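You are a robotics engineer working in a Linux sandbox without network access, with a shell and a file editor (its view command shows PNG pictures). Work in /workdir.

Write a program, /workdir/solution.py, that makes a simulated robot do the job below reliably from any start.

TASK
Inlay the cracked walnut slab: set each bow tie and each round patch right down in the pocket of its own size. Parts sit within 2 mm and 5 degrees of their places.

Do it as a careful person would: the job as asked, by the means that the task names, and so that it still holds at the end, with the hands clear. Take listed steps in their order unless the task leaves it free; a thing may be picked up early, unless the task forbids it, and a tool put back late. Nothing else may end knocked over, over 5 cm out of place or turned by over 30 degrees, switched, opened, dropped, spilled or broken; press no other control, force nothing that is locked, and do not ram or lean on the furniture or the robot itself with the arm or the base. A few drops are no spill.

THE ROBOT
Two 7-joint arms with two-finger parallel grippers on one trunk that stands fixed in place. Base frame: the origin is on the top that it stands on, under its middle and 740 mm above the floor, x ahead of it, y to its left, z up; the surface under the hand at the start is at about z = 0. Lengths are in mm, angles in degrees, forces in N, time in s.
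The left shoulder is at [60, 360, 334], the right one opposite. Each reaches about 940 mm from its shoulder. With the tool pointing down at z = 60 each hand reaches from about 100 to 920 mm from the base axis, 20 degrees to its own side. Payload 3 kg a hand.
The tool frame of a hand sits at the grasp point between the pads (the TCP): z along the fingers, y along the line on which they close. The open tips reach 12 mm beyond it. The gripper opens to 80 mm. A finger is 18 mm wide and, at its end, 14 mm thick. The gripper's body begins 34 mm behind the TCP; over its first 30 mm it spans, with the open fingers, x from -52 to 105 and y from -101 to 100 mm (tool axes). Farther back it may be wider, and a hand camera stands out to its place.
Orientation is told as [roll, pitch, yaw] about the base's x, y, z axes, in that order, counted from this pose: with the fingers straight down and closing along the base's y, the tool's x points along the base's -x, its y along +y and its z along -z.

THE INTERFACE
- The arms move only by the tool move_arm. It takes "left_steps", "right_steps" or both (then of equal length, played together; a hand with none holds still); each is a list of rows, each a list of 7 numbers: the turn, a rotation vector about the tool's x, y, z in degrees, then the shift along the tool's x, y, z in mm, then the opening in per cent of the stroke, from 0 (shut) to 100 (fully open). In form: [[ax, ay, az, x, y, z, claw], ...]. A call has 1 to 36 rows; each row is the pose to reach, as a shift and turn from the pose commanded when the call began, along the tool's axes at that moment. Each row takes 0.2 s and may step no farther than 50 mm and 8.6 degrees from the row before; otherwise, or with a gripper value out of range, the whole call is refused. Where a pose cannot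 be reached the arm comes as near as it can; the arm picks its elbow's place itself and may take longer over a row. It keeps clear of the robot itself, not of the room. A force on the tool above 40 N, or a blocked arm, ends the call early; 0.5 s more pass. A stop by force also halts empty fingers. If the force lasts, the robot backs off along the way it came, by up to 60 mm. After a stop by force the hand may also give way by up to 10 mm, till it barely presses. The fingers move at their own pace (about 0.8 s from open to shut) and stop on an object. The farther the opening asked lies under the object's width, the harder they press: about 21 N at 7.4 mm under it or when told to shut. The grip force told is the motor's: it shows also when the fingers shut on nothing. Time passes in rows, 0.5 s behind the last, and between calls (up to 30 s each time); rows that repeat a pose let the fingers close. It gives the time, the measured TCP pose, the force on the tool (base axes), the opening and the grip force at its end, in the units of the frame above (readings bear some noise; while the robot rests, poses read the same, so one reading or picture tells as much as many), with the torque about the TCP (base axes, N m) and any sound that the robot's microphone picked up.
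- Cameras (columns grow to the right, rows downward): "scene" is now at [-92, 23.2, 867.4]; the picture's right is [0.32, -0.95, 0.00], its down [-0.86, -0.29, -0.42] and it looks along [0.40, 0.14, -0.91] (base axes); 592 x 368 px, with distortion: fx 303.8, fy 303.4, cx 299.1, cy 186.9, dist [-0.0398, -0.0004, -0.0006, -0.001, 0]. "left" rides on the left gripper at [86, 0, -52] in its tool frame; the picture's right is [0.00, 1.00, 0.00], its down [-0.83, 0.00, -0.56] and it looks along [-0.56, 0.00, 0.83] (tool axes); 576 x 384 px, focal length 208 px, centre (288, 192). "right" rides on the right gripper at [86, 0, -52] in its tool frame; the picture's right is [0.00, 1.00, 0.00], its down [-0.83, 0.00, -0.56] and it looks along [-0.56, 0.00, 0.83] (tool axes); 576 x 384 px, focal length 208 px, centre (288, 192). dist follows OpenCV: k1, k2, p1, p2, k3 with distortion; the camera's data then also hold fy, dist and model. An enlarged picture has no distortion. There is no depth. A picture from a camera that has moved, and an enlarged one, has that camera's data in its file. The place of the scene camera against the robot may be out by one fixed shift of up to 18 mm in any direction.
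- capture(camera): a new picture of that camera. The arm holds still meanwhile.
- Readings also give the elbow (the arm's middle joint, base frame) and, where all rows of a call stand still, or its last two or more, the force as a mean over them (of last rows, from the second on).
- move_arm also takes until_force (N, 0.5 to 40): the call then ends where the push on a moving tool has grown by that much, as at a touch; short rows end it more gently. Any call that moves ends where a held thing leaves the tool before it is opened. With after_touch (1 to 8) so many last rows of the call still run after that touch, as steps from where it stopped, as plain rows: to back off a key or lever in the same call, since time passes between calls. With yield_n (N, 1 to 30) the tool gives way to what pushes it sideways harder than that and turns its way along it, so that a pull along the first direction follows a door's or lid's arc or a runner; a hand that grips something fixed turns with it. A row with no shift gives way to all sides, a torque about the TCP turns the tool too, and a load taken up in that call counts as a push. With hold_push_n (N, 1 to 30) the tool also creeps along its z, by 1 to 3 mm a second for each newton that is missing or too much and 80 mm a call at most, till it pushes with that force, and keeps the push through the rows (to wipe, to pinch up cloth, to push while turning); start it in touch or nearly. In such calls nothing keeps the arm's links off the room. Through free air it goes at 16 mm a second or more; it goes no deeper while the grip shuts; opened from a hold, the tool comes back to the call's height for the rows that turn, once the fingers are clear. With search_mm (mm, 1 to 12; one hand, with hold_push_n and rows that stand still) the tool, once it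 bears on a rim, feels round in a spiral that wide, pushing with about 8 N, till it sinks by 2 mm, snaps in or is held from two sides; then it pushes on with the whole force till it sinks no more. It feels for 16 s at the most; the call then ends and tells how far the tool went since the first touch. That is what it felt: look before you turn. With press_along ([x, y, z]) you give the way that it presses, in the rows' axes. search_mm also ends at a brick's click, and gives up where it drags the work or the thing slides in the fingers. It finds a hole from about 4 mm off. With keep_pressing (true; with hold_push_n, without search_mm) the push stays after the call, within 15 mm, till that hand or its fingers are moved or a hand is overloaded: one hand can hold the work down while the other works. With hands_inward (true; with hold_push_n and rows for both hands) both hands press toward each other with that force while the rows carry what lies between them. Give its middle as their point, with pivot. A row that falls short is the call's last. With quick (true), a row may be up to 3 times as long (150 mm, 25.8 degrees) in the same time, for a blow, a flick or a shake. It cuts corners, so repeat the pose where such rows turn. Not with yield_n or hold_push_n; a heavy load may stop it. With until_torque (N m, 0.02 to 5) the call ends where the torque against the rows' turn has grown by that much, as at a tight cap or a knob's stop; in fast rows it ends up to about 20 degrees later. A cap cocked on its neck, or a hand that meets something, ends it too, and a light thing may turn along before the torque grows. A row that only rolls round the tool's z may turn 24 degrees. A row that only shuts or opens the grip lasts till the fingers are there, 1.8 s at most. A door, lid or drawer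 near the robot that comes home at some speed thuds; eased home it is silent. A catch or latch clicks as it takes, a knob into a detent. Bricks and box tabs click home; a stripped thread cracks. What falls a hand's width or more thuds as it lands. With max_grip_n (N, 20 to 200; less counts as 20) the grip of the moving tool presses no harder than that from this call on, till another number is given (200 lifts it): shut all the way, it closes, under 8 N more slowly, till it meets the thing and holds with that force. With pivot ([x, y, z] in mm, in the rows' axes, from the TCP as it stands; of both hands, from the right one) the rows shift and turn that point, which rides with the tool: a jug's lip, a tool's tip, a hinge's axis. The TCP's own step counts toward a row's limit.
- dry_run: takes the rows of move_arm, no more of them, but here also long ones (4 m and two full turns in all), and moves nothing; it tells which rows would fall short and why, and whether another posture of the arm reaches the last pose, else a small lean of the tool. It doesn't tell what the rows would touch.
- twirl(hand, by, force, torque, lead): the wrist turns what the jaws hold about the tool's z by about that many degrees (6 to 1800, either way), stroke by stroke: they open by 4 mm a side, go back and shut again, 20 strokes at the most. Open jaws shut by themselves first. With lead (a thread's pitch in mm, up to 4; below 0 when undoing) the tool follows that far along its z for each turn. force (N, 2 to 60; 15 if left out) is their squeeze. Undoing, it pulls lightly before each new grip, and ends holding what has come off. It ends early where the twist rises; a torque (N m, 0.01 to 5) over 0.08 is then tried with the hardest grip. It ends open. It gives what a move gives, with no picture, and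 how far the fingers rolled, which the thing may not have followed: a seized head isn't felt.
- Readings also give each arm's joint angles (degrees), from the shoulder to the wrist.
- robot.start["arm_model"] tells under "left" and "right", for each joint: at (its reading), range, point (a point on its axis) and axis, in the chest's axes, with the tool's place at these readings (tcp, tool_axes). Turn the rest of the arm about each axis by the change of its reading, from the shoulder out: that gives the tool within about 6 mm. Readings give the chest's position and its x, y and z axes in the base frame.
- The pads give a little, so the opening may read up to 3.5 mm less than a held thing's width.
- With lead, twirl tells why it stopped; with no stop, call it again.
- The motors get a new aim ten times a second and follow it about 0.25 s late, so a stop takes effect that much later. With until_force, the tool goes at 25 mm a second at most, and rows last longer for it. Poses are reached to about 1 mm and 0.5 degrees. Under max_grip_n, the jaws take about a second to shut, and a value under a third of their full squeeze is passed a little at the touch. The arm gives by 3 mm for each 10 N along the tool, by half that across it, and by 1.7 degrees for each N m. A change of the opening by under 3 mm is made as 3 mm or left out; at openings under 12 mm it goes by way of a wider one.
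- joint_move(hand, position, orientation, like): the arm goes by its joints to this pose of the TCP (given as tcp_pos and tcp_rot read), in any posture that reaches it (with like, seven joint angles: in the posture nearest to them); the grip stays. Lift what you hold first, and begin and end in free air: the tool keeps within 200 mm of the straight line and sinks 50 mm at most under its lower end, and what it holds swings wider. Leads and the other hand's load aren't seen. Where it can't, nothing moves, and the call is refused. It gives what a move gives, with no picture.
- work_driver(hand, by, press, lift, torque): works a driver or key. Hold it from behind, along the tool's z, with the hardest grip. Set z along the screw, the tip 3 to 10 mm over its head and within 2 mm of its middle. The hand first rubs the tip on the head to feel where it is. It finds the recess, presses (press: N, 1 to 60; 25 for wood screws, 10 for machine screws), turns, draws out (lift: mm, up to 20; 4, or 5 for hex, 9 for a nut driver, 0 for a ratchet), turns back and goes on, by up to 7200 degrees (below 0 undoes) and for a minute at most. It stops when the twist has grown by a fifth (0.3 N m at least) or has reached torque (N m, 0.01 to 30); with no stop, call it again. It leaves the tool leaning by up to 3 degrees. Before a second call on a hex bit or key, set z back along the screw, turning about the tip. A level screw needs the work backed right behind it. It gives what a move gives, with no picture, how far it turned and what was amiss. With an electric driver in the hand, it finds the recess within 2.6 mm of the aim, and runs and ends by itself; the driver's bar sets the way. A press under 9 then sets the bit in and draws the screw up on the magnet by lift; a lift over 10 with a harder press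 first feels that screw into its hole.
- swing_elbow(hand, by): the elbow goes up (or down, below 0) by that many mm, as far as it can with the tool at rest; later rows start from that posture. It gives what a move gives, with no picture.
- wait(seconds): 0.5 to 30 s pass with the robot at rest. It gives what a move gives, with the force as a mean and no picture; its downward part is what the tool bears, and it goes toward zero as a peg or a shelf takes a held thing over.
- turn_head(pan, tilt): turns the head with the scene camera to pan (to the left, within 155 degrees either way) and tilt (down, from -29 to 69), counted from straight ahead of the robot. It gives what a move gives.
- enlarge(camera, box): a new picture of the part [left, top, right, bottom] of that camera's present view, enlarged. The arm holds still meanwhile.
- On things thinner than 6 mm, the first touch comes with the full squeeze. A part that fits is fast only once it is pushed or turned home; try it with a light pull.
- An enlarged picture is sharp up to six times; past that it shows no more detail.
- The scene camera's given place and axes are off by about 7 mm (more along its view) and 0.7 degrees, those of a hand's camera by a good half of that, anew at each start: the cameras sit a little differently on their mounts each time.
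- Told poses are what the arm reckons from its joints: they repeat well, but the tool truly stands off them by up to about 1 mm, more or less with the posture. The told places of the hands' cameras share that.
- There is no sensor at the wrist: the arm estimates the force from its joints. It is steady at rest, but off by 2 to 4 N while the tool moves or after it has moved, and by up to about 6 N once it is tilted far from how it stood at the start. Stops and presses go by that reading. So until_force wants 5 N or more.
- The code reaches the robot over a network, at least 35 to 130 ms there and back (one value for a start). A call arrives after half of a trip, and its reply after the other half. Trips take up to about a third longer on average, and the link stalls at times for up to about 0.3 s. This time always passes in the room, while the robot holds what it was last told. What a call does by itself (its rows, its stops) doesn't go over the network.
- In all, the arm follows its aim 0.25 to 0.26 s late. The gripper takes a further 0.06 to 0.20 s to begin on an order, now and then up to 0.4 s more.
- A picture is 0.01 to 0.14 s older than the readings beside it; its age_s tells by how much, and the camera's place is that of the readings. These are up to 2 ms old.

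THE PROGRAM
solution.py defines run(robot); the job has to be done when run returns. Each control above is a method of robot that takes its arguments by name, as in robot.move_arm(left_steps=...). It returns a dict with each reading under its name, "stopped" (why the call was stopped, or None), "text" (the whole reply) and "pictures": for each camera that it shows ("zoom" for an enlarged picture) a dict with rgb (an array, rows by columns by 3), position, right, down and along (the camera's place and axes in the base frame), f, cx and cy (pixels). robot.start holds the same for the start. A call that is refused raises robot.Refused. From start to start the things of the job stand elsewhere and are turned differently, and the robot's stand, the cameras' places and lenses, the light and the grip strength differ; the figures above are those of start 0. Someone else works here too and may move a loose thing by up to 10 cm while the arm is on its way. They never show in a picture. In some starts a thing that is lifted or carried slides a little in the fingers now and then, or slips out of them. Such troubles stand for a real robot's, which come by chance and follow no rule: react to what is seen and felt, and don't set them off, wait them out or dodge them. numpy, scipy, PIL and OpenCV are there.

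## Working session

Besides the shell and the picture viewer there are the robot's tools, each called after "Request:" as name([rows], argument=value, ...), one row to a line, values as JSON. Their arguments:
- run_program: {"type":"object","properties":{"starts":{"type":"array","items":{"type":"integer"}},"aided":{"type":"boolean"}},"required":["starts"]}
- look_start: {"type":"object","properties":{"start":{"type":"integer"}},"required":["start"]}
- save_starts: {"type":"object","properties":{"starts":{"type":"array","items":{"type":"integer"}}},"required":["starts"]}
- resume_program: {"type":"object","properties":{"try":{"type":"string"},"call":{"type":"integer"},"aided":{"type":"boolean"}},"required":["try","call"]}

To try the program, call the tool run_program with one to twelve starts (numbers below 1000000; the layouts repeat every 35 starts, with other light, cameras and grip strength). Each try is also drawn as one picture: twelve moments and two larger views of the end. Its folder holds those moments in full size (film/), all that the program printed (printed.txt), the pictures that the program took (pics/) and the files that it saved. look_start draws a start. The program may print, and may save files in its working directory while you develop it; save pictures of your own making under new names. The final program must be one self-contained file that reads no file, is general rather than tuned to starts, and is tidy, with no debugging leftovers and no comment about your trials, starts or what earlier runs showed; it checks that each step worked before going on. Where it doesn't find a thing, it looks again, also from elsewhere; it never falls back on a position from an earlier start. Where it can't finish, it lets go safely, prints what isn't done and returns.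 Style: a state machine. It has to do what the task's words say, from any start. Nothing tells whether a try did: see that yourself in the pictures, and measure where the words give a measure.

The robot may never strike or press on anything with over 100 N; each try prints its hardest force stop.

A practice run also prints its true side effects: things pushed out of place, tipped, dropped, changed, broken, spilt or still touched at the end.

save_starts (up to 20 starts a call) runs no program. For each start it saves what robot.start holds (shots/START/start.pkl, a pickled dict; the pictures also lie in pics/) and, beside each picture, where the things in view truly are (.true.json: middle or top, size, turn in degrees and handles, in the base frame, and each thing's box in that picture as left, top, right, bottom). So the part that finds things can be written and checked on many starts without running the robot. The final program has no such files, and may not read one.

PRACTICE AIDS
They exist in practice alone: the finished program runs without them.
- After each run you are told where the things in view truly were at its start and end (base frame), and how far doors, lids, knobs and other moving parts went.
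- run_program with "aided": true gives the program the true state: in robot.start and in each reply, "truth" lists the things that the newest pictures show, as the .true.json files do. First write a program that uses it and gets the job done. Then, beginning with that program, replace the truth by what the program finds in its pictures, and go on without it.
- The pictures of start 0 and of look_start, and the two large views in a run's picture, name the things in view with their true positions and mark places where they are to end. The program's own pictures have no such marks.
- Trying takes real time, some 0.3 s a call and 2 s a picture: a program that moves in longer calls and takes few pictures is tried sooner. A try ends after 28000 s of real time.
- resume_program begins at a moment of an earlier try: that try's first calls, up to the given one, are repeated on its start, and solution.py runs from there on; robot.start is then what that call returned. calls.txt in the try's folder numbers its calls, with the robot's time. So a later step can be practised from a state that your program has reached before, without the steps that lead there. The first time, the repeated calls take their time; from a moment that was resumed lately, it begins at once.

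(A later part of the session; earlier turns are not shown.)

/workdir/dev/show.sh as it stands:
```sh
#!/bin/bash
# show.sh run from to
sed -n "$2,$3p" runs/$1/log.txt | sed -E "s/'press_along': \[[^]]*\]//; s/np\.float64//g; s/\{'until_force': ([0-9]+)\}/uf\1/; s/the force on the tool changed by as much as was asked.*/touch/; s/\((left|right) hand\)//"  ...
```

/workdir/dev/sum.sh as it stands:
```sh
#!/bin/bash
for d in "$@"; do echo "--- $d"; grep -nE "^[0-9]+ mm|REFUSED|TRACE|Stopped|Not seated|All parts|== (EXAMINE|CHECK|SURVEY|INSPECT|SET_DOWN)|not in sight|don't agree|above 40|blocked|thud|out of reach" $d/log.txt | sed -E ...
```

Request:
run_program(starts=[4,7,8,14,18,21,22,24,25,26,31,34])

```text
start 4: the program ran to its end; ended at 751 s after 524 calls; force stops 0; side effects: none; picture: runs/022_start4/film.png
truly, at the start (base frame, mm): maple bow tie middle [313.0, -355.0, 11.0], turned -84.0 degrees; maple bow tie middle [218.0, 293.0, 11.0], turned -75.0 degrees; maple bow tie middle [379.0, 295.0, 11.0], turned -94.0 degrees; maple bow tie middle [440.0, -404.0, 11.0], turned -83.0 degrees; maple bow tie middle [147.0, -246.0, 11.0], turned -93.0 degrees; maple bow tie middle [516.0, 304.0, 11.0], turned -76.0 degrees; maple bow tie middle [286.0, 284.0, 11.0], turned -93.0 degrees; maple bow tie middle [387.0, -359.0, 11.0], turned -84.0 degrees; round red patch middle [328.0, 345.0, 11.0], turned -93.0 degrees; round red patch middle [299.0, -477.0, 11.0], turned 139.0 degrees; round red patch middle [434.0, -324.0, 11.0], turned 24.0 degrees; round red patch middle [466.0, 308.0, 11.0], turned 66.0 degrees; round red patch middle [249.0, 386.0, 11.0], turned -24.0 degrees; leaflet middle [659.0, 35.0, 133.0], turned -88.0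 degrees; cracked walnut slab middle [360.0, -40.0, 21.0], turned -90.0 degrees
truly, at the end (base frame, mm): maple bow tie middle [354.0, 157.0, 40.0], turned 4.0 degrees; maple bow tie middle [366.0, 98.0, 40.0], turned 172.0 degrees; maple bow tie middle [369.0, 42.0, 40.0], turned 7.0 degrees; maple bow tie middle [374.0, -12.0, 40.0], turned 175.0 degrees; maple bow tie middle [388.0, -118.0, 40.0], turned -12.0 degrees; maple bow tie middle [387.0, -66.0, 40.0], turned -170.0 degrees; maple bow tie middle [386.0, -216.0, 40.0], turned 165.0 degrees; maple bow tie middle [384.0, -168.0, 40.0], turned -172.0 degrees; round red patch middle [282.0, 90.0, 40.0], turned -124.0 degrees; round red patch middle [434.0, -175.0, 40.0], turned -161.0 degrees; round red patch middle [292.0, -90.0, 40.0], turned -36.0 degrees; round red patch middle [290.0, -230.0, 40.0], turned 6.0 degrees; round red patch middle [443.0, 65.0, 40.0], turned -174.0 degrees; cracked walnut slab middle [360.0, -40.0, 21.0], turned -90.0 degrees; leaflet middle [659.0, 35.0, 133.0], turned -88.0 degrees

start 7: the program ran to its end; ended at 716 s after 523 calls; force stops 0; side effects: none; picture: runs/022_start7/film.png
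truly, at the start (base frame, mm): maple bow tie middle [333.0, -358.0, 11.0], turned -95.0 degrees; maple bow tie middle [201.0, 283.0, 11.0], turned -81.0 degrees; maple bow tie middle [385.0, 278.0, 11.0], turned -76.0 degrees; maple bow tie middle [461.0, -370.0, 11.0], turned -106.0 degrees; maple bow tie middle [175.0, -274.0, 11.0], turned -54.0 degrees; maple bow tie middle [491.0, 300.0, 11.0], turned -69.0 degrees; maple bow tie middle [307.0, 276.0, 11.0], turned -93.0 degrees; maple bow tie middle [392.0, -333.0, 11.0], turned -82.0 degrees; round red patch middle [332.0, 367.0, 11.0], turned -87.0 degrees; round red patch middle [281.0, -445.0, 11.0], turned -36.0 degrees; round red patch middle [435.0, -439.0, 11.0], turned 8.0 degrees; round red patch middle [393.0, 393.0, 11.0], turned 55.0 degrees; round red patch middle [254.0, 291.0, 11.0], turned -71.0 degrees; leaflet middle [624.0, -35.0, 133.0], turned -89.0 degrees; cracked walnut slab middle [360.0, -40.0, 21.0], turned -90.0 degrees
truly, at the end (base frame, mm): maple bow tie middle [354.0, 157.0, 40.0], turned -176.0 degrees; maple bow tie middle [366.0, 98.0, 40.0], turned -8.0 degrees; maple bow tie middle [370.0, 42.0, 40.0], turned 7.0 degrees; maple bow tie middle [374.0, -12.0, 40.0], turned -5.0 degrees; maple bow tie middle [388.0, -118.0, 40.0], turned 168.0 degrees; maple bow tie middle [387.0, -66.0, 40.0], turned -170.0 degrees; maple bow tie middle [384.0, -168.0, 40.0], turned -172.0 degrees; maple bow tie middle [386.0, -216.0, 40.0], turned 165.0 degrees; round red patch middle [282.0, 90.0, 40.0], turned 123.0 degrees; round red patch middle [434.0, -175.0, 40.0], turned 84.0 degrees; round red patch middle [292.0, -90.0, 40.0], turned -143.0 degrees; round red patch middle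 [290.0, -230.0, 40.0], turned -5.0 degrees; round red patch middle [443.0, 65.0, 40.0], turned 79.0 degrees; cracked walnut slab middle [360.0, -40.0, 21.0], turned -90.0 degrees; leaflet middle [624.0, -35.0, 133.0], turned -89.0 degrees

start 8: the program ran to its end; ended at 690 s after 521 calls; force stops 0; side effects: none; picture: runs/022_start8/film.png
truly, at the start (base frame, mm): maple bow tie middle [324.0, -499.0, 11.0], turned -94.0 degrees; maple bow tie middle [169.0, 135.0, 11.0], turned -96.0 degrees; maple bow tie middle [388.0, 167.0, 11.0], turned -71.0 degrees; maple bow tie middle [490.0, -467.0, 11.0], turned -119.0 degrees; maple bow tie middle [190.0, -357.0, 11.0], turned -80.0 degrees; maple bow tie middle [555.0, 152.0, 11.0], turned -60.0 degrees; maple bow tie middle [309.0, 179.0, 11.0], turned -72.0 degrees; maple bow tie middle [393.0, -449.0, 11.0], turned -101.0 degrees; round red patch middle [227.0, 223.0, 11.0], turned -78.0 degrees; round red patch middle [454.0, -548.0, 11.0], turned 2.0 degrees; round red patch middle [362.0, 280.0, 11.0], turned 84.0 degrees; round red patch middle [317.0, 308.0, 11.0], turned -3.0 degrees; leaflet middle [638.0, -115.0, 133.0], turned -93.0 degrees; cracked walnut slab middle [360.0, -140.0, 21.0], turned -90.0 degrees
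truly, at the end (base frame, mm): maple bow tie middle [354.0, 57.0, 40.0], turned -176.0 degrees; maple bow tie middle [366.0, -2.0, 40.0], turned -8.0 degrees; maple bow tie middle [369.0, -58.0, 40.0], turned 7.0 degrees; maple bow tie middle [374.0, -112.0, 40.0], turned 175.0 degrees; maple bow tie middle [388.0, -218.0, 40.0], turned -12.0 degrees; maple bow tie middle [387.0, -166.0, 40.0], turned -170.0 degrees; maple bow tie middle [386.0, -316.0, 40.0], turned 165.0 degrees; maple bow tie middle [384.0, -268.0, 40.0], turned 8.0 degrees; round red patch middle [282.0, -10.0, 40.0], turned -108.0 degrees; round red patch middle [434.0, -275.0, 40.0], turned 172.0 degrees; round red patch middle [292.0, -190.0, 40.0], turned 2.0 degrees; round red patch middle [290.0, -330.0, 40.0], turned -126.0 degrees; round red patch middle [443.0, -35.0, 40.0], turned 57.0 degrees; cracked walnut slab middle [360.0, -140.0, 21.0], turned -90.0 degrees; leaflet middle [638.0, -115.0, 133.0], turned -93.0 degrees; short red strip middle [352.0, 647.0, 10.0], turned 0.0 degrees

start 14: the program ran to its end; ended at 875 s after 627 calls; force stops 1, the hardest at 40 N; side effects: none; picture: runs/022_start14/film.png
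truly, at the start (base frame, mm): maple bow tie middle [320.0, -275.0, 11.0], turned -99.0 degrees; maple bow tie middle [223.0, 378.0, 11.0], turned -104.0 degrees; maple bow tie middle [388.0, 387.0, 11.0], turned -61.0 degrees; maple bow tie middle [563.0, -228.0, 11.0], turned -123.0 degrees; maple bow tie middle [195.0, -270.0, 11.0], turned -119.0 degrees; maple bow tie middle [502.0, 381.0, 11.0], turned -67.0 degrees; maple bow tie middle [297.0, 370.0, 11.0], turned -131.0 degrees; maple bow tie middle [401.0, -254.0, 11.0], turned -68.0 degrees; round red patch middle [328.0, 479.0, 11.0], turned -103.0 degrees; round red patch middle [360.0, -418.0, 11.0], turned -65.0 degrees; round red patch middle [387.0, -320.0, 11.0], turned -7.0 degrees; round red patch middle [429.0, 476.0, 11.0], turned 53.0 degrees; round red patch middle [248.0, 501.0, 11.0], turned 107.0 degrees; leaflet middle [665.0, 40.0, 133.0], turned -91.0 degrees; cracked walnut slab middle [360.0, 60.0, 21.0], turned -90.0 degrees
truly, at the end (base frame, mm): maple bow tie middle [354.0, 257.0, 40.0], turned 4.0 degrees; maple bow tie middle [366.0, 198.0, 40.0], turned 172.0 degrees; maple bow tie middle [374.0, 88.0, 40.0], turned 175.0 degrees; maple bow tie middle [369.0, 142.0, 40.0], turned 7.0 degrees; maple bow tie middle [387.0, 34.0, 40.0], turned 10.0 degrees; maple bow tie middle [388.0, -18.0, 40.0], turned -12.0 degrees; maple bow tie middle [386.0, -116.0, 40.0], turned -15.0 degrees; maple bow tie middle [384.0, -68.0, 40.0], turned -172.0 degrees; round red patch middle [282.0, 190.0, 40.0], turned -163.0 degrees; round red patch middle [434.0, -75.0, 40.0], turned -65.0 degrees; round red patch middle [292.0, 10.0, 40.0], turned -97.0 degrees; round red patch middle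 [290.0, -130.0, 40.0], turned 21.0 degrees; round red patch middle [443.0, 165.0, 40.0], turned -103.0 degrees; cracked walnut slab middle [360.0, 60.0, 21.0], turned -90.0 degrees; leaflet middle [665.0, 40.0, 133.0], turned -91.0 degrees

start 18: the program ran to its end; ended at 882 s after 647 calls; force stops 1, the hardest at 40 N; side effects: none; picture: runs/022_start18/film.png
truly, at the start (base frame, mm): maple bow tie middle [274.0, -563.0, 11.0], turned -92.0 degrees; maple bow tie middle [141.0, 143.0, 11.0], turned -101.0 degrees; maple bow tie middle [322.0, 117.0, 11.0], turned -84.0 degrees; maple bow tie middle [438.0, -534.0, 11.0], turned -98.0 degrees; maple bow tie middle [392.0, 107.0, 11.0], turned -83.0 degrees; maple bow tie middle [198.0, 110.0, 11.0], turned -114.0 degrees; maple bow tie middle [356.0, -495.0, 11.0], turned -62.0 degrees; round red patch middle [228.0, 196.0, 11.0], turned -91.0 degrees; round red patch middle [214.0, -606.0, 11.0], turned 1.0 degrees; round red patch middle [363.0, 253.0, 11.0], turned 37.0 degrees; round red patch middle [218.0, 277.0, 11.0], turned 27.0 degrees; leaflet middle [590.0, -147.0, 133.0], turned -95.0 degrees; cracked walnut slab middle [310.0, -190.0, 21.0], turned -90.0 degrees
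truly, at the end (base frame, mm): maple bow tie middle [304.0, 7.0, 40.0], turned 4.0 degrees; maple bow tie middle [316.0, -52.0, 40.0], turned 172.0 degrees; maple bow tie middle [324.0, -162.0, 40.0], turned -5.0 degrees; maple bow tie middle [319.0, -108.0, 40.0], turned -173.0 degrees; maple bow tie middle [338.0, -268.0, 40.0], turned -12.0 degrees; maple bow tie middle [337.0, -216.0, 40.0], turned -170.0 degrees; maple bow tie middle [336.0, -366.0, 40.0], turned -15.0 degrees; maple bow tie middle [334.0, -318.0, 40.0], turned 8.0 degrees; round red patch middle [232.0, -60.0, 40.0], turned 58.0 degrees; round red patch middle [384.0, -325.0, 40.0], turned 17.0 degrees; round red patch middle [242.0, -240.0, 40.0], turned -179.0 degrees; round red patch middle [240.0, -380.0, 40.0], turned 22.0 degrees; round red patch middle [393.0, -85.0, 40.0], turned -122.0 degrees; cracked walnut slab middle [310.0, -190.0, 21.0], turned -90.0 degrees; leaflet middle [590.0, -147.0, 133.0], turned -95.0 degrees; foot holder middle [457.0, 760.0, 11.0], turned -90.0 degrees

start 21: the program ran to its end; ended at 800 s after 581 calls; force stops 0; side effects: none; picture: runs/022_start21/film.png
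truly, at the start (base frame, mm): maple bow tie middle [310.0, -289.0, 11.0], turned -82.0 degrees; maple bow tie middle [164.0, 267.0, 11.0], turned -108.0 degrees; maple bow tie middle [246.0, 371.0, 11.0], turned -114.0 degrees; maple bow tie middle [517.0, -239.0, 11.0], turned -62.0 degrees; maple bow tie middle [201.0, -277.0, 11.0], turned -95.0 degrees; maple bow tie middle [422.0, 396.0, 11.0], turned -81.0 degrees; maple bow tie middle [355.0, 362.0, 11.0], turned -121.0 degrees; maple bow tie middle [439.0, -251.0, 11.0], turned -96.0 degrees; round red patch middle [317.0, 431.0, 11.0], turned -76.0 degrees; round red patch middle [120.0, -246.0, 11.0], turned 68.0 degrees; round red patch middle [368.0, -249.0, 11.0], turned 1.0 degrees; round red patch middle [446.0, 465.0, 11.0], turned 85.0 degrees; leaflet middle [629.0, 55.0, 133.0], turned -85.0 degrees; cracked walnut slab middle [360.0, 60.0, 21.0], turned -90.0 degrees
truly, at the end (base frame, mm): maple bow tie middle [354.0, 257.0, 40.0], turned 4.0 degrees; maple bow tie middle [366.0, 198.0, 40.0], turned -8.0 degrees; maple bow tie middle [370.0, 142.0, 40.0], turned 7.0 degrees; maple bow tie middle [374.0, 88.0, 40.0], turned 175.0 degrees; maple bow tie middle [388.0, -18.0, 40.0], turned 168.0 degrees; maple bow tie middle [387.0, 34.0, 40.0], turned -170.0 degrees; maple bow tie middle [384.0, -68.0, 40.0], turned -172.0 degrees; maple bow tie middle [386.0, -116.0, 40.0], turned 165.0 degrees; round red patch middle [282.0, 190.0, 40.0], turned 74.0 degrees; round red patch middle [434.0, -75.0, 40.0], turned -141.0 degrees; round red patch middle [292.0, 10.0, 40.0], turned -29.0 degrees; round red patch middle [290.0, -130.0, 40.0], turned 25.0 degrees; round red patch middle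 [443.0, 165.0, 40.0], turned 67.0 degrees; cracked walnut slab middle [360.0, 60.0, 21.0], turned -90.0 degrees; leaflet middle [629.0, 55.0, 133.0], turned -85.0 degrees

start 22: the program ran to its end; ended at 847 s after 624 calls; force stops 0; side effects: none; picture: runs/022_start22/film.png
truly, at the start (base frame, mm): maple bow tie middle [327.0, -287.0, 11.0], turned -105.0 degrees; maple bow tie middle [254.0, 380.0, 11.0], turned -106.0 degrees; maple bow tie middle [374.0, 381.0, 11.0], turned -88.0 degrees; maple bow tie middle [464.0, -304.0, 11.0], turned -79.0 degrees; maple bow tie middle [168.0, -209.0, 11.0], turned -82.0 degrees; maple bow tie middle [465.0, 370.0, 11.0], turned -111.0 degrees; maple bow tie middle [319.0, 346.0, 11.0], turned -97.0 degrees; maple bow tie middle [526.0, -188.0, 11.0], turned -106.0 degrees; round red patch middle [309.0, 472.0, 11.0], turned -89.0 degrees; round red patch middle [260.0, -315.0, 11.0], turned -53.0 degrees; round red patch middle [400.0, -329.0, 11.0], turned -11.0 degrees; round red patch middle [465.0, 496.0, 11.0], turned 29.0 degrees; round red patch middle [253.0, 517.0, 11.0], turned 126.0 degrees; leaflet middle [615.0, 139.0, 133.0], turned -90.0 degrees; cracked walnut slab middle [360.0, 60.0, 21.0], turned -90.0 degrees
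truly, at the end (base frame, mm): maple bow tie middle [354.0, 257.0, 40.0], turned 4.0 degrees; maple bow tie middle [366.0, 198.0, 40.0], turned 172.0 degrees; maple bow tie middle [369.0, 142.0, 40.0], turned 7.0 degrees; maple bow tie middle [374.0, 88.0, 40.0], turned 175.0 degrees; maple bow tie middle [388.0, -18.0, 40.0], turned 168.0 degrees; maple bow tie middle [387.0, 34.0, 40.0], turned 10.0 degrees; maple bow tie middle [386.0, -116.0, 40.0], turned -15.0 degrees; maple bow tie middle [384.0, -68.0, 40.0], turned -172.0 degrees; round red patch middle [282.0, 190.0, 40.0], turned -119.0 degrees; round red patch middle [434.0, -75.0, 40.0], turned -82.0 degrees; round red patch middle [292.0, 10.0, 40.0], turned -101.0 degrees; round red patch middle [290.0, -130.0, 40.0], turned -51.0 degrees; round red patch middle [443.0, 165.0, 40.0], turned 96.0 degrees; cracked walnut slab middle [360.0, 60.0, 21.0], turned -90.0 degrees; leaflet middle [615.0, 139.0, 133.0], turned -90.0 degrees

start 24: the program ran to its end; ended at 862 s after 609 calls; force stops 0; side effects: none; picture: runs/022_start24/film.png
truly, at the start (base frame, mm): maple bow tie middle [326.0, -205.0, 11.0], turned -79.0 degrees; maple bow tie middle [401.0, 466.0, 11.0], turned -85.0 degrees; maple bow tie middle [558.0, -56.0, 11.0], turned -98.0 degrees; maple bow tie middle [157.0, -133.0, 11.0], turned -107.0 degrees; maple bow tie middle [474.0, 483.0, 11.0], turned -105.0 degrees; maple bow tie middle [277.0, 476.0, 11.0], turned -82.0 degrees; maple bow tie middle [498.0, -149.0, 11.0], turned -100.0 degrees; round red patch middle [189.0, -236.0, 11.0], turned -20.0 degrees; round red patch middle [445.0, -134.0, 11.0], turned 44.0 degrees; round red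 patch middle [367.0, 548.0, 11.0], turned 91.0 degrees; round red patch middle [358.0, 620.0, 11.0], turned -67.0 degrees; leaflet middle [652.0, 223.0, 133.0], turned -84.0 degrees; cracked walnut slab middle [360.0, 160.0, 21.0], turned -90.0 degrees
truly, at the end (base frame, mm): maple bow tie middle [354.0, 357.0, 40.0], turned -176.0 degrees; maple bow tie middle [366.0, 298.0, 40.0], turned -8.0 degrees; maple bow tie middle [374.0, 188.0, 40.0], turned -5.0 degrees; maple bow tie middle [370.0, 242.0, 40.0], turned 7.0 degrees; maple bow tie middle [387.0, 134.0, 40.0], turned 10.0 degrees; maple bow tie middle [388.0, 82.0, 40.0], turned 168.0 degrees; maple bow tie middle [384.0, 32.0, 40.0], turned -172.0 degrees; maple bow tie middle [386.0, -16.0, 40.0], turned -15.0 degrees; round red patch middle [282.0, 290.0, 40.0], turned -132.0 degrees; round red patch middle [434.0, 25.0, 40.0], turned -140.0 degrees; round red patch middle [292.0, 110.0, 40.0], turned 164.0 degrees; round red patch middle [443.0, 265.0, 40.0], turned -29.0 degrees; round red patch middle [290.0, -30.0, 40.0], turned -157.0 degrees; cracked walnut slab middle [360.0, 160.0, 21.0], turned -90.0 degrees; leaflet middle [652.0, 223.0, 133.0], turned -84.0 degrees

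start 25: the program ran to its end; ended at 752 s after 542 calls; force stops 0; side effects: none; picture: runs/022_start25/film.png
truly, at the start (base frame, mm): maple bow tie middle [326.0, -420.0, 11.0], turned -71.0 degrees; maple bow tie middle [177.0, 245.0, 11.0], turned -65.0 degrees; maple bow tie middle [246.0, 290.0, 11.0], turned -76.0 degrees; maple bow tie middle [514.0, -374.0, 11.0], turned -86.0 degrees; maple bow tie middle [172.0, -284.0, 11.0], turned -85.0 degrees; maple bow tie middle [390.0, 279.0, 11.0], turned -108.0 degrees; maple bow tie middle [333.0, 309.0, 11.0], turned -73.0 degrees; maple bow tie middle [396.0, -329.0, 11.0], turned -103.0 degrees; round red patch middle [294.0, 376.0, 11.0], turned -103.0 degrees; round red patch middle [252.0, -374.0, 11.0], turned -35.0 degrees; round red patch middle [415.0, -465.0, 11.0], turned -2.0 degrees; round red patch middle [438.0, 361.0, 11.0], turned 66.0 degrees; round red patch middle [345.0, 426.0, 11.0], turned 75.0 degrees; leaflet middle [643.0, -92.0, 133.0], turned -87.0 degrees; cracked walnut slab middle [360.0, -40.0, 21.0], turned -90.0 degrees
truly, at the end (base frame, mm): maple bow tie middle [354.0, 157.0, 40.0], turned -176.0 degrees; maple bow tie middle [366.0, 98.0, 40.0], turned -8.0 degrees; maple bow tie middle [369.0, 42.0, 40.0], turned -173.0 degrees; maple bow tie middle [374.0, -12.0, 40.0], turned 175.0 degrees; maple bow tie middle [387.0, -66.0, 40.0], turned -170.0 degrees; maple bow tie middle [388.0, -118.0, 40.0], turned -12.0 degrees; maple bow tie middle [384.0, -168.0, 40.0], turned -172.0 degrees; maple bow tie middle [386.0, -216.0, 40.0], turned 165.0 degrees; round red patch middle [282.0, 90.0, 40.0], turned -103.0 degrees; round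 red patch middle [434.0, -175.0, 40.0], turned 175.0 degrees; round red patch middle [292.0, -90.0, 40.0], turned 88.0 degrees; round red patch middle [290.0, -230.0, 40.0], turned -144.0 degrees; round red patch middle [443.0, 65.0, 40.0], turned 45.0 degrees; cracked walnut slab middle [360.0, -40.0, 21.0], turned -90.0 degrees; leaflet middle [643.0, -92.0, 133.0], turned -87.0 degrees

start 26: the program ran to its end; ended at 925 s after 680 calls; force stops 1, the hardest at 40 N; side effects: none; picture: runs/022_start26/film.png
truly, at the start (base frame, mm): maple bow tie middle [327.0, -256.0, 11.0], turned -109.0 degrees; maple bow tie middle [204.0, 388.0, 11.0], turned -96.0 degrees; maple bow tie middle [380.0, 391.0, 11.0], turned -74.0 degrees; maple bow tie middle [519.0, -257.0, 11.0], turned -74.0 degrees; maple bow tie middle [210.0, -243.0, 11.0], turned -107.0 degrees; maple bow tie middle [469.0, 402.0, 11.0], turned -87.0 degrees; maple bow tie middle [280.0, 382.0, 11.0], turned -79.0 degrees; maple bow tie middle [445.0, -278.0, 11.0], turned -61.0 degrees; round red patch middle [284.0, 477.0, 11.0], turned -83.0 degrees; round red patch middle [249.0, -334.0, 11.0], turned -38.0 degrees; round red patch middle [332.0, -363.0, 11.0], turned 37.0 degrees; round red patch middle [518.0, 370.0, 11.0], turned 30.0 degrees; leaflet middle [652.0, 33.0, 133.0], turned -85.0 degrees; cracked walnut slab middle [360.0, 60.0, 21.0], turned -90.0 degrees
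truly, at the end (base frame, mm): maple bow tie middle [354.0, 257.0, 40.0], turned 4.0 degrees; maple bow tie middle [366.0, 198.0, 40.0], turned -8.0 degrees; maple bow tie middle [369.0, 142.0, 40.0], turned -173.0 degrees; maple bow tie middle [374.0, 88.0, 40.0], turned 175.0 degrees; maple bow tie middle [387.0, 34.0, 40.0], turned -170.0 degrees; maple bow tie middle [388.0, -18.0, 40.0], turned 168.0 degrees; maple bow tie middle [384.0, -68.0, 40.0], turned -172.0 degrees; maple bow tie middle [386.0, -116.0, 40.0], turned 165.0 degrees; round red patch middle [282.0, 190.0, 40.0], turned -177.0 degrees; round red patch middle [434.0, -75.0, 40.0], turned -156.0 degrees; round red patch middle [292.0, 10.0, 40.0], turned -143.0 degrees; round red patch middle [290.0, -130.0, 40.0], turned 60.0 degrees; round red patch middle [443.0, 165.0, 40.0], turned -126.0 degrees; cracked walnut slab middle [360.0, 60.0, 21.0], turned -90.0 degrees; leaflet middle [652.0, 33.0, 133.0], turned -85.0 degrees

start 31: the program ran to its end; ended at 630 s after 474 calls; force stops 0; side effects: none; picture: runs/022_start31/film.png
truly, at the start (base frame, mm): maple bow tie middle [313.0, -282.0, 11.0], turned -110.0 degrees; maple bow tie middle [214.0, 398.0, 11.0], turned -132.0 degrees; maple bow tie middle [387.0, 372.0, 11.0], turned -81.0 degrees; maple bow tie middle [561.0, -171.0, 11.0], turned -93.0 degrees; maple bow tie middle [140.0, -164.0, 11.0], turned 63.0 degrees; maple bow tie middle [449.0, 418.0, 11.0], turned -68.0 degrees; maple bow tie middle [317.0, 382.0, 11.0], turned -77.0 degrees; maple bow tie middle [451.0, -267.0, 11.0], turned -108.0 degrees; round red patch middle [324.0, 446.0, 11.0], turned -98.0 degrees; round red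 patch middle [168.0, -256.0, 11.0], turned -157.0 degrees; round red patch middle [384.0, -334.0, 11.0], turned -23.0 degrees; round red patch middle [444.0, 349.0, 11.0], turned 81.0 degrees; round red patch middle [389.0, 506.0, 11.0], turned 74.0 degrees; leaflet middle [654.0, 153.0, 133.0], turned -84.0 degrees; cracked walnut slab middle [360.0, 60.0, 21.0], turned -90.0 degrees
truly, at the end (base frame, mm): maple bow tie middle [354.0, 257.0, 40.0], turned 4.0 degrees; maple bow tie middle [366.0, 198.0, 40.0], turned 172.0 degrees; maple bow tie middle [369.0, 142.0, 40.0], turned 7.0 degrees; maple bow tie middle [374.0, 88.0, 40.0], turned 175.0 degrees; maple bow tie middle [387.0, 34.0, 40.0], turned 10.0 degrees; maple bow tie middle [388.0, -18.0, 40.0], turned 168.0 degrees; maple bow tie middle [384.0, -68.0, 40.0], turned 8.0 degrees; maple bow tie middle [386.0, -116.0, 40.0], turned 165.0 degrees; round red patch middle [282.0, 190.0, 40.0], turned -158.0 degrees; round red patch middle [434.0, -75.0, 40.0], turned 142.0 degrees; round red patch middle [292.0, 10.0, 40.0], turned 157.0 degrees; round red patch middle [443.0, 165.0, 40.0], turned 110.0 degrees; round red patch middle [290.0, -130.0, 40.0], turned -76.0 degrees; cracked walnut slab middle [360.0, 60.0, 21.0], turned -90.0 degrees; leaflet middle [654.0, 153.0, 133.0], turned -84.0 degrees

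start 34: the program ran to its end; ended at 745 s after 545 calls; force stops 0; side effects: none; picture: runs/022_start34/film.png
truly, at the start (base frame, mm): maple bow tie middle [288.0, -570.0, 11.0], turned -94.0 degrees; maple bow tie middle [123.0, 21.0, 11.0], turned -113.0 degrees; maple bow tie middle [344.0, 115.0, 11.0], turned -82.0 degrees; maple bow tie middle [420.0, -520.0, 11.0], turned -72.0 degrees; maple bow tie middle [430.0, 108.0, 11.0], turned -95.0 degrees; maple bow tie middle [285.0, 157.0, 11.0], turned -102.0 degrees; round red patch middle [196.0, 121.0, 11.0], turned -99.0 degrees; round red patch middle [356.0, -578.0, 11.0], turned 0.0 degrees; round red patch middle [301.0, 258.0, 11.0], turned 40.0 degrees; round red patch middle [180.0, 271.0, 11.0], turned -7.0 degrees; leaflet middle [573.0, -155.0, 133.0], turned -90.0 degrees; cracked walnut slab middle [310.0, -190.0, 21.0], turned -90.0 degrees
truly, at the end (base frame, mm): maple bow tie middle [304.0, 8.0, 40.0], turned -176.0 degrees; maple bow tie middle [316.0, -51.0, 40.0], turned 172.0 degrees; maple bow tie middle [323.0, -161.0, 40.0], turned 175.0 degrees; maple bow tie middle [319.0, -107.0, 40.0], turned 7.0 degrees; maple bow tie middle [337.0, -267.0, 40.0], turned 168.0 degrees; maple bow tie middle [336.0, -215.0, 40.0], turned -170.0 degrees; maple bow tie middle [334.0, -365.0, 40.0], turned -15.0 degrees; maple bow tie middle [332.0, -317.0, 40.0], turned 8.0 degrees; round red patch middle [232.0, -58.0, 40.0], turned -99.0 degrees; round red patch middle [382.0, -324.0, 40.0], turned -27.0 degrees; round red patch middle [241.0, -238.0, 40.0], turned 0.0 degrees; round red patch middle [238.0, -378.0, 40.0], turned 100.0 degrees; round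 red patch middle [393.0, -84.0, 40.0], turned -97.0 degrees; cracked walnut slab middle [309.0, -189.0, 21.0], turned -90.0 degrees; leaflet middle [573.0, -155.0, 133.0], turned -90.0 degrees; foot holder middle [457.0, 760.0, 11.0], turned -90.0 degrees
```

```bash
cd /workdir; dev/sum.sh runs/022_*; python3 dev/ins.py runs/022_* | tail -4
```

```text
--- runs/022_start14
61:SURVEY |142:84 mm bow tie: has shifted|158:SET_DOWN|205:84 mm bow tie: slipped out of the fingers|322:SET_DOWN|402:60 mm bow tie: slipped out of the fingers|412:EXAMINE|458:60 mm bow tie: slipped out of the fingers|467:EXAMINE|539:SET_DOWN|907:INSPECT|913:All parts are seated.|
--- runs/022_start18
61:SURVEY |329:SET_DOWN|393:60 mm bow tie: slipped out of the fingers|403:EXAMINE|726:#517 REF it found no way there; no|728:20 mm round patch: no way to the pocket|729:SET_DOWN|773:#553 REF it found no way there; no|775:20 mm round patch: no way to the pocket|776:SET_DOWN|809:20 mm round patch: no longer where it was|904:INSPECT|910:All parts are seated.|
--- runs/022_start21
63:SURVEY |158:SET_DOWN|270:SET_DOWN|385:SET_DOWN|496:48 mm bow tie: no longer where it was|508:#354 REF it found no way there; no|510:#356 REF it found no way there; no|512:#358 REF it found no way there; no|635:SET_DOWN|636:#449 REF it found no way there; no|823:INSPECT|829:All parts are seated.|
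--- runs/022_start22
61:SURVEY |149:SET_DOWN|358:SET_DOWN|427:#305 REF it found no way there; no|487:SET_DOWN|517:48 mm bow tie: slipped out of the fingers|548:48 mm bow tie: its pocket is not in sight|550:SET_DOWN|563:CHECK_SLAB|582:48 mm bow tie: no longer where it was|794:20 mm round patch: slipped out of the fingers|804:EXAMINE|907:INSPECT|913:All parts are seated.|
--- runs/022_start24
63:SURVEY |313:60 mm bow tie: slipped out of the fingers|322:EXAMINE|406:SET_DOWN|449:60 mm bow tie: slipped out of the fingers|459:EXAMINE|557:48 mm bow tie: didn't go in|573:48 mm bow tie: didn't go in|867:INSPECT|874:All parts are seated.|
--- runs/022_start25
61:SURVEY |142:SET_DOWN|338:#238 t333.1 move_ l {'until_force': 10} [168.1, -254.1, 23.9] [0.1, 30.1, 94.8] F [-2.7, 1.2, 0.1] w 39.3 q [78, 43, -3, 123, -24, -16, -164] ["le|340:60 mm bow tie: the fingers don't get round it|361:SET_DOWN|509:48 mm bow tie: stands 2.3 mm off its seat|518:EXAMINE|772:INSPECT|778:All parts are seated.|
--- runs/022_start26
61:SURVEY |149:SET_DOWN|476:48 mm bow tie: its pocket is not in sight|478:SET_DOWN|491:CHECK_SLAB|528:48 mm bow tie: its pocket is not in sight|530:SET_DOWN|543:CHECK_SLAB|569:48 mm bow tie: slipped out of the fingers|579:EXAMINE|614:SET_DOWN|617:48 mm bow tie: slipped out of the fingers|651:48 mm bow tie: its pocket is not in sight|653:SET_DOWN|666:CHECK_SLAB|898:INSPECT|903:SURVEY|969:INSPECT|976:All parts are seated.|
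--- runs/022_start31
63:SURVEY |151:SET_DOWN|680:INSPECT|686:All parts are seated.|
--- runs/022_start34
61:SURVEY |145:SET_DOWN|362:SET_DOWN|759:INSPECT|765:All parts are seated.|
--- runs/022_start4
60:SURVEY |154:SET_DOWN|344:#242 t357.0 move_ l {'until_force': 10} [146.4, -243.8, 32.9] [0.4, -15.0, -93.4] F [0.1, 1.1, -1.7] w 30.0 q [77, 37, 4, 122, 2, 7, -15] ["left h|346:60 mm bow tie: the fingers don't get round it|362:SET_DOWN|436:48 mm bow tie: no longer where it was|754:INSPECT|760:All parts are seated.|
--- runs/022_start7
60:SURVEY |96:96 mm bow tie: no longer where it was|99:#77 REF it found no way there; no|179:SET_DOWN|386:SET_DOWN|746:INSPECT|752:All parts are seated.|
--- runs/022_start8
61:SURVEY |269:SET_DOWN|342:SET_DOWN|607:#425 REF it found no way there; no|609:#427 REF it found no way there; no|736:INSPECT|742:All parts are seated.|
round 25 straight in 0 fails 0
 touch err [-0.1   0.15] [0.29 0.25] end err [-0.17  0.06] [0.22 0.2 ] z 0.06 0.54
tie 45 straight in 0 fails 2
 touch err [ 0.08 -0.03] [0.44 0.4 ] end err [0.17 0.04] [0.64 0.51] z 0.31 0.52
```

```bash
cd /workdir; dev/show.sh 022_start26 440 500 170 | grep -v "joint"; echo ...; dev/show.sh 022_start26 520 690 170 | grep -v "joint\|wait"
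```

```text
== PRESS ('tie', 48)
#317 t436.9 move_ r  [386.6, -116.7, 78.6] [-0.6, -0.2, 164.6] F [1.2, 1.1, -1.3] w 0.0 q [36, 10, 0, 155, 2, 16, -129] 
#318 t439.8 move_ r uf8 [386.9, -116.1, 62.2] [-0.5, -0.2, 164.6] F [0.6, 2.2, 1.0] w 0.0 q [36, 13, 1, 154, 2, 13, -129] ['stopped in row 11 : touch
#319 t440.9 move_ r {'hold_push_n': 13, } [386.9, -116.1, 62.1] [-0.5, -0.2, 164.6] F [-2.9, -0.4, 12.2] w 0.0 q [36, 13, 1, 154, 1, 13, -129] 
#320 t441.9 move_ r  [386.4, -115.7, 89.7] [-0.6, -0.2, 164.6] F [0.3, 1.3, 0.3] w 0.0 q [36, 7, 1, 155, 1, 17, -129] 
== CHOOSE ('tie', 48)
  way right [279.7, 379.8, 23.3, 101.3] tilt 0 cost 115 w 11.7 27.7 taker None
== APPROACH ('tie', 48)
#325 t449.9 move_ r  [279.6, 379.4, 64.9] [-0.2, 0.0, -78.6] F [1.4, 1.3, 0.6] w 28.0 q [47, 73, 49, 59, -52, 67, -190] 
#326 enlarge right pic53
  fit fit_part [280.1 382.   10.7] -78.6 seen 1.0 agree 1.0 scale 1.002
== PICK ('tie', 48)
#327 t451.9 move_ r uf10 [280.0, 382.5, 49.6] [0.2, 0.0, -78.6] F [0.4, 2.7, 1.9] w 28.0 q [48, 75, 48, 57, -52, 67, -190] 
#328 t453.5 move_ r uf10 [280.3, 381.6, 23.7] [0.3, 0.0, -78.7] F [0.2, 3.2, 1.2] w 28.0 q [50, 78, 47, 55, -52, 65, -190] 
#329 t454.9 move_ r  [280.4, 381.7, 24.0] [0.0, 0.0, -78.7] F [-0.1, 1.6, 1.2] w 10.6 q [50, 78, 47, 55, -52, 65, -190] 
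#330 t456.1 move_ r  [280.4, 382.2, 65.6] [-0.1, 0.0, -78.7] F [1.3, 1.7, -2.1] w 10.6 q [48, 73, 48, 58, -51, 68, -190] 
#331 enlarge right pic54
  fit measure_in_hand [280.5 383.4  52.8] -78.4 seen 0.64 agree 1.0 scale 1.0
  inhand [ 1.1  0.4 12.8] [-0.003 -0.004 -1.   ]
== CARRY ('tie', 48)
== AIM ('tie', 48)
#340 enlarge right pic55
  fit measure_in_hand [369.7 -70.7  86.7] -171.8 seen 0.63 agree 0.98 scale 1.0
#341 enlarge right pic56
48 mm bow tie: its pocket is not in sight
  inhand [ 1.4 -0.3 12.9] [-0.    -0.006 -1.   ]
== SET_DOWN ('tie', 48)
#345 enlarge right pic57
  fit measure_in_hand [ 460.2 -282.3   65.7] 179.9 seen 0.63 agree 0.99 scale 1.0
#346 t472.0 move_ r uf10 [458.7, -282.0, 35.5] [-0.5, -0.2, 179.7] F [1.5, 0.9, 1.7] w 10.6 q [11, 18, 0, 153, 2, 9, -171] 
#347 t473.9 move_ r uf6 [458.8, -282.0, 23.9] [-0.2, 0.1, 179.8] F [1.7, 1.0, 0.9] w 10.6 q [11, 20, 0, 152, 2, 7, -170] ['stopped in row 6 : touch
#348 t475.0 wait r {'seconds': 0.6} [458.8, -282.1, 23.9] [-0.2, 0.1, 179.7] F [1.5, 0.8, 0.2] w 10.6 q [11, 20, 0, 152, 2, 7, -170] 
#349 t476.2 move_ r  [458.8, -282.1, 23.8] [-0.2, 0.1, 179.7] F [1.4, 0.9, 0.2] w 27.6 q [11, 20, 0, 152, 2, 7, -170] 
#350 t476.9 move_ r  [458.3, -282.0, 44.3] [-0.2, 0.1, 179.7] F [0.9, 1.6, -0.8] w 27.6 q [11, 16, 0, 154, 1, 10, -170] 
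#351 t477.9 move_ r  [458.5, -283.2, 78.4] [-0.2, 0.2, 179.7] F [0.1, 1.7, -2.0] w 27.6 q [11, 10, 0, 155, 1, 16, -169] 
== CHOOSE ('tie', 48)
== CHECK_SLAB ('tie', 48)
#356 t487.5 move_ r  [400.2, 57.8, 335.6] [0.2, 22.1, 0.1] F [0.3, 0.7, -2.0] w 80.0 q [41, 7, 5, 107, 15, 81, 41] 
#357 capture right pic58
#359 enlarge right pic59
  strays [] leaflet [655.1, 33.1, 26.5, 95.0]
...
== CARRY ('tie', 48)
== AIM ('tie', 48)
#374 enlarge right pic62
  fit measure_in_hand [368.4 -69.4  86.5] -171.8 seen 0.62 agree 0.99 scale 1.0
#375 enlarge right pic63
48 mm bow tie: its pocket is not in sight
  inhand [-0.4 -0.3 13.6] [ 0.005 -0.007 -1.   ]
== SET_DOWN ('tie', 48)
#379 enlarge right pic64
  fit measure_in_hand [ 460.6 -281.2   65.8] 179.8 seen 0.62 agree 0.98 scale 1.0
#380 t516.3 move_ r uf10 [459.5, -282.2, 35.9] [-0.4, 0.3, 179.6] F [0.2, 3.2, 2.8] w 10.8 q [10, 18, 1, 153, 1, 9, -170] 
#381 t518.1 move_ r uf6 [460.3, -282.5, 24.3] [-0.4, 0.3, 179.6] F [0.5, 0.8, 0.9] w 10.8 q [10, 20, 1, 152, 1, 7, -170] ['stopped in row 6 : touch
#383 t520.9 move_ r  [460.3, -282.6, 24.2] [-0.4, 0.3, -179.9] F [0.0, 1.8, 0.1] w 27.8 q [10, 20, 1, 152, 1, 7, -170] 
#384 t521.8 move_ r  [460.0, -282.3, 44.3] [-0.4, 0.3, -179.9] F [0.4, 2.7, 0.9] w 27.8 q [10, 16, 1, 153, 0, 10, -170] 
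#385 t522.7 move_ r  [459.4, -282.1, 79.1] [-0.4, 0.3, 179.6] F [0.7, 2.2, 0.9] w 27.8 q [9, 10, 2, 155, 0, 16, -169] 
== CHOOSE ('tie', 48)
== CHECK_SLAB ('tie', 48)
#390 t532.6 move_ r  [399.2, 58.7, 334.9] [-0.1, 21.8, 0.0] F [3.0, 1.9, -0.9] w 79.4 q [40, 8, 6, 107, 15, 81, 42] 
#391 capture right pic65
#393 enlarge right pic66
  strays [] leaflet [655.1, 33.1, 26.5, 95.0]
  parts 6 [(48, [460.0, -281.8, 10.5, 180.0]), (35, [283.2, 475.6, 10.3, -0.0]), (30, [247.6, -334.0, 10.4, -0.0]), (25, [330.5, -363.5, 10.4, 0.0]), (20, [519.0, 367.8, 
== CHOOSE ('tie', 48)
  way right [460.0, -281.8, 23.5, -0.0] tilt 0 cost 3 w 11.7 27.7 taker None
== APPROACH ('tie', 48)
#398 t544.4 move_ r  [459.5, -281.1, 65.5] [0.0, -0.1, -180.0] F [1.3, 0.9, 1.2] w 27.6 q [11, 12, 0, 154, 0, 14, -169] 
#399 enlarge right pic67
  fit fit_part [ 460.3 -282.1   10.9] -179.6 seen 1.0 agree 1.0 scale 1.002
== PICK ('tie', 48)
#400 t545.7 move_ r uf10 [460.9, -282.0, 49.2] [0.0, -0.2, -179.5] F [1.2, 1.1, 1.7] w 27.6 q [10, 16, 1, 153, -1, 12, -169] 
#401 t547.3 move_ r uf10 [460.1, -282.1, 24.1] [-0.1, 0.2, -179.5] F [0.2, 2.2, 0.7] w 27.6 q [10, 20, 1, 152, -1, 7, -169] 
#402 t548.6 move_ r  [460.0, -282.1, 24.2] [-0.1, 0.2, -179.5] F [0.2, 2.2, 0.9] w 10.8 q [10, 20, 0, 152, -1, 7, -169] 
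#403 t550.0 move_ r  [460.1, -282.6, 65.8] [-0.1, 0.2, -179.5] F [1.5, 1.2, -2.2] w 0.0 q [12, 12, -1, 154, 1, 14, -170] ['stopped in row 3 : the held thing left the tool
48 mm bow tie: slipped out of the fingers
== RECOVER ('tie', 48)
#407 t558.7 move_ r  [486.7, -282.3, 241.7] [0.0, 30.0, 0.1] F [1.4, 1.8, -2.0] w 80.0 q [10, 5, -2, 124, 4, 81, 6] 
#408 enlarge right pic68
  strays [('tie', [497.0, -251.0, 10.0], 1173)] leaflet [655.1, 33.1, 26.5, 95.0]
  parts 5 [(35, [283.2, 475.6, 10.3, -0.0]), (30, [247.6, -334.0, 10.4, -0.0]), (25, [332.0, -364.0, 10.4, -0.0]), (20, [519.0, 367.8, 10.4, 0.0]), (20, [261.7, 524.6, 10
== CHOOSE ('tie', 48)
== EXAMINE ('tie', 48)
#410 enlarge right pic69
#414 enlarge right pic70
#420 enlarge right pic71
#424 enlarge right pic72
  strays [] leaflet [655.1, 33.1, 26.5, 95.0]
  parts 6 [(48, [495.7, -252.0, 9.1, -152.7, 90]), (35, [283.2, 475.6, 10.3, -0.0]), (30, [247.6, -334.0, 10.4, -0.0]), (25, [332.0, -364.0, 10.4, -0.0]), (20, [519.0, 36
== CHOOSE ('tie', 48)
  way right [497.8, -256.0, 20.0, -62.7] tilt 22 cost 113 w 48.0 64.0 taker left
== APPROACH ('tie', 48)
#427 t590.2 move_ r  [504.8, -270.3, 59.1] [0.2, -22.3, 117.2] F [0.8, 0.2, 0.8] w 64.0 q [9, 20, -1, 138, 38, 36, -143] 
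#428 enlarge right pic73
  fit fit_part [ 496.5 -252.     9.1] -152.1 seen 1.0 agree 1.0 scale 1.0
== PICK ('tie', 48)
#429 t591.5 move_ r uf10 [503.2, -264.2, 43.7] [0.1, -21.3, 117.8] F [0.6, 2.1, 0.1] w 64.0 q [9, 22, 0, 137, 38, 34, -144] 
#430 t593.1 move_ r uf10 [498.1, -256.5, 19.8] [-0.1, -21.6, 117.9] F [1.1, 1.1, 0.1] w 64.0 q [8, 26, 2, 137, 42, 31, -146] 
#431 t594.8 move_ r  [498.2, -256.4, 19.9] [-0.1, -21.5, 117.9] F [1.8, 0.7, 0.0] w 47.0 q [8, 26, 2, 137, 41, 30, -146] 
#432 t596.0 move_ r  [505.9, -269.4, 59.1] [-0.1, -21.5, 117.9] F [1.7, 2.0, -0.5] w 47.4 q [8, 20, 0, 138, 37, 36, -143] 
#433 enlarge right pic74
  fit measure_in_hand [ 505.1 -264.8   48.7] -151.8 seen 0.84 agree 0.87 scale 1.0
  inhand [-0.3 -1.4 11.3] [-0.931  0.005  0.365]
== SET_DOWN ('tie', 48)
48 mm bow tie: slipped out of the fingers
== RECOVER ('tie', 48)
#439 t606.1 move_ r  [531.1, -265.3, 241.7] [0.1, 29.9, 0.1] F [0.6, 1.6, -2.0] w 80.0 q [17, 12, -8, 114, 6, 83, 6] 
#440 enlarge right pic75
  strays [] leaflet [655.1, 33.1, 26.5, 95.0]
  parts 6 [(48, [532.7, -310.7, 10.4, 13.1]), (35, [283.2, 475.6, 10.3, -0.0]), (30, [247.6, -334.0, 10.4, -0.0]), (25, [332.0, -364.0, 10.4, -0.0]), (20, [519.0, 367.8, 
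== CHOOSE ('tie', 48)
  way right [532.7, -310.7, 23.4, -166.9] tilt 0 cost 4 w 11.7 27.7 taker None
== APPROACH ('tie', 48)
#443 t610.9 move_ r  [532.1, -311.4, 65.5] [0.2, 0.1, 13.0] F [1.4, 2.6, 0.8] w 27.4 q [6, 19, 0, 141, 1, 20, -8] 
#444 enlarge right pic76
  fit fit_part [ 532.8 -310.9   10.8] 13.3 seen 1.0 agree 1.0 scale 1.002
== PICK ('tie', 48)
#445 t612.2 move_ r uf10 [533.3, -310.4, 49.0] [-0.3, -0.2, 13.5] F [1.8, 0.5, 0.7] w 27.4 q [7, 22, 0, 141, 0, 17, -7] 
#446 t613.8 move_ r uf10 [532.5, -311.3, 24.4] [0.2, 0.3, 13.5] F [-0.2, 3.2, 2.0] w 27.4 q [6, 26, 0, 140, 0, 15, -8] 
#447 t614.9 move_ r  [532.5, -311.3, 24.4] [0.3, 0.3, 13.5] F [-0.3, 3.3, 2.2] w 10.6 q [6, 26, 0, 140, 0, 15, -8] 
#448 t616.1 move_ r  [532.5, -310.8, 65.2] [-0.3, -0.1, 13.0] F [1.0, 1.4, -0.1] w 10.6 q [6, 19, 0, 142, 0, 19, -7] 
#449 enlarge right pic77
  fit measure_in_hand [ 533.  -311.2   51.5] 13.3 seen 0.63 agree 0.99 scale 1.0
  inhand [-0.4 -0.5 13.7] [-0.001  0.006 -1.   ]
== CARRY ('tie', 48)
== AIM ('tie', 48)
#454 enlarge right pic78
  fit measure_in_hand [369.7 -69.2  86.6] -171.2 seen 0.63 agree 0.98 scale 1.0
#455 enlarge right pic79
48 mm bow tie: its pocket is not in sight
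  inhand [ 0.8 -0.4 13.5] [ 0.006  0.002 -1.   ]
== SET_DOWN ('tie', 48)
#459 enlarge right pic80
  fit measure_in_hand [ 460.1 -281.9   65.9] 180.0 seen 0.64 agree 0.99 scale 1.0
#460 t629.6 move_ r uf10 [458.5, -282.2, 35.8] [0.1, 0.0, 179.7] F [2.2, 2.0, 2.5] w 10.6 q [12, 18, -1, 153, 2, 9, -170] 
#461 t631.5 move_ r uf6 [459.5, -281.5, 24.5] [0.5, 0.5, 179.7] F [0.9, 1.2, 3.0] w 10.6 q [14, 20, -2, 152, 1, 7, -169] ['stopped in row 6 : touch
#463 t633.8 move_ r  [459.4, -281.5, 24.5] [0.5, 0.5, 179.7] F [0.7, 1.1, 2.3] w 27.6 q [14, 20, -2, 152, 1, 7, -169] 
#464 t634.6 move_ r  [459.4, -281.5, 43.9] [0.5, 0.5, 179.7] F [0.3, 1.9, -1.0] w 27.6 q [14, 16, -2, 153, 0, 10, -168] 
#465 t635.5 move_ r  [459.0, -282.2, 79.5] [0.0, 0.4, 179.7] F [1.0, 1.2, -2.0] w 27.6 q [12, 9, -1, 155, 0, 16, -169] 
== CHOOSE ('tie', 48)
== CHECK_SLAB ('tie', 48)
#470 t645.4 move_ r  [399.5, 58.9, 334.8] [0.1, 21.9, 0.0] F [2.0, 2.2, -0.7] w 80.0 q [42, 7, 4, 107, 15, 81, 41] 
#471 capture right pic81
#473 enlarge right pic82
  strays [] leaflet [655.1, 33.1, 26.5, 95.0]
  parts 6 [(48, [460.0, -281.8, 10.5, 180.0]), (35, [283.2, 475.6, 10.3, -0.0]), (30, [247.6, -334.0, 10.4, -0.0]), (25, [332.0, -364.0, 10.4, -0.0]), (20, [519.0, 367.8,
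== CHOOSE ('tie', 48)
  way left [283.2, 475.6, 24.2, -150.0] tilt 15 cost 311 w 35 47 taker None
== APPROACH ('round', 35)
#479 t658.8 move_ l  [292.4, 481.0, 64.3] [0.2, 15.0, 29.9] F [1.0, 0.1, -0.7] w 47.5 q [-22, 0, -5, 170, 1, 25, 1] 
#480 enlarge left pic83
  fit fit_part [283.9 475.5  10.6] -0.0 seen 1.0 agree 1.0 scale 1.002
== PICK ('round', 35)
#481 t660.0 move_ l uf10 [289.5, 478.5, 49.7] [-0.3, 15.2, 30.2] F [0.2, -0.6, 0.4] w 47.5 q [-22, 3, -5, 170, 4, 22, 0] 
#482 t661.6 move_ l uf10 [284.4, 475.0, 23.9] [0.0, 14.8, 30.0] F [2.6, 0.2, 0.4] w 47.5 q [-28, 10, 1, 170, 2, 15, 1] 
```

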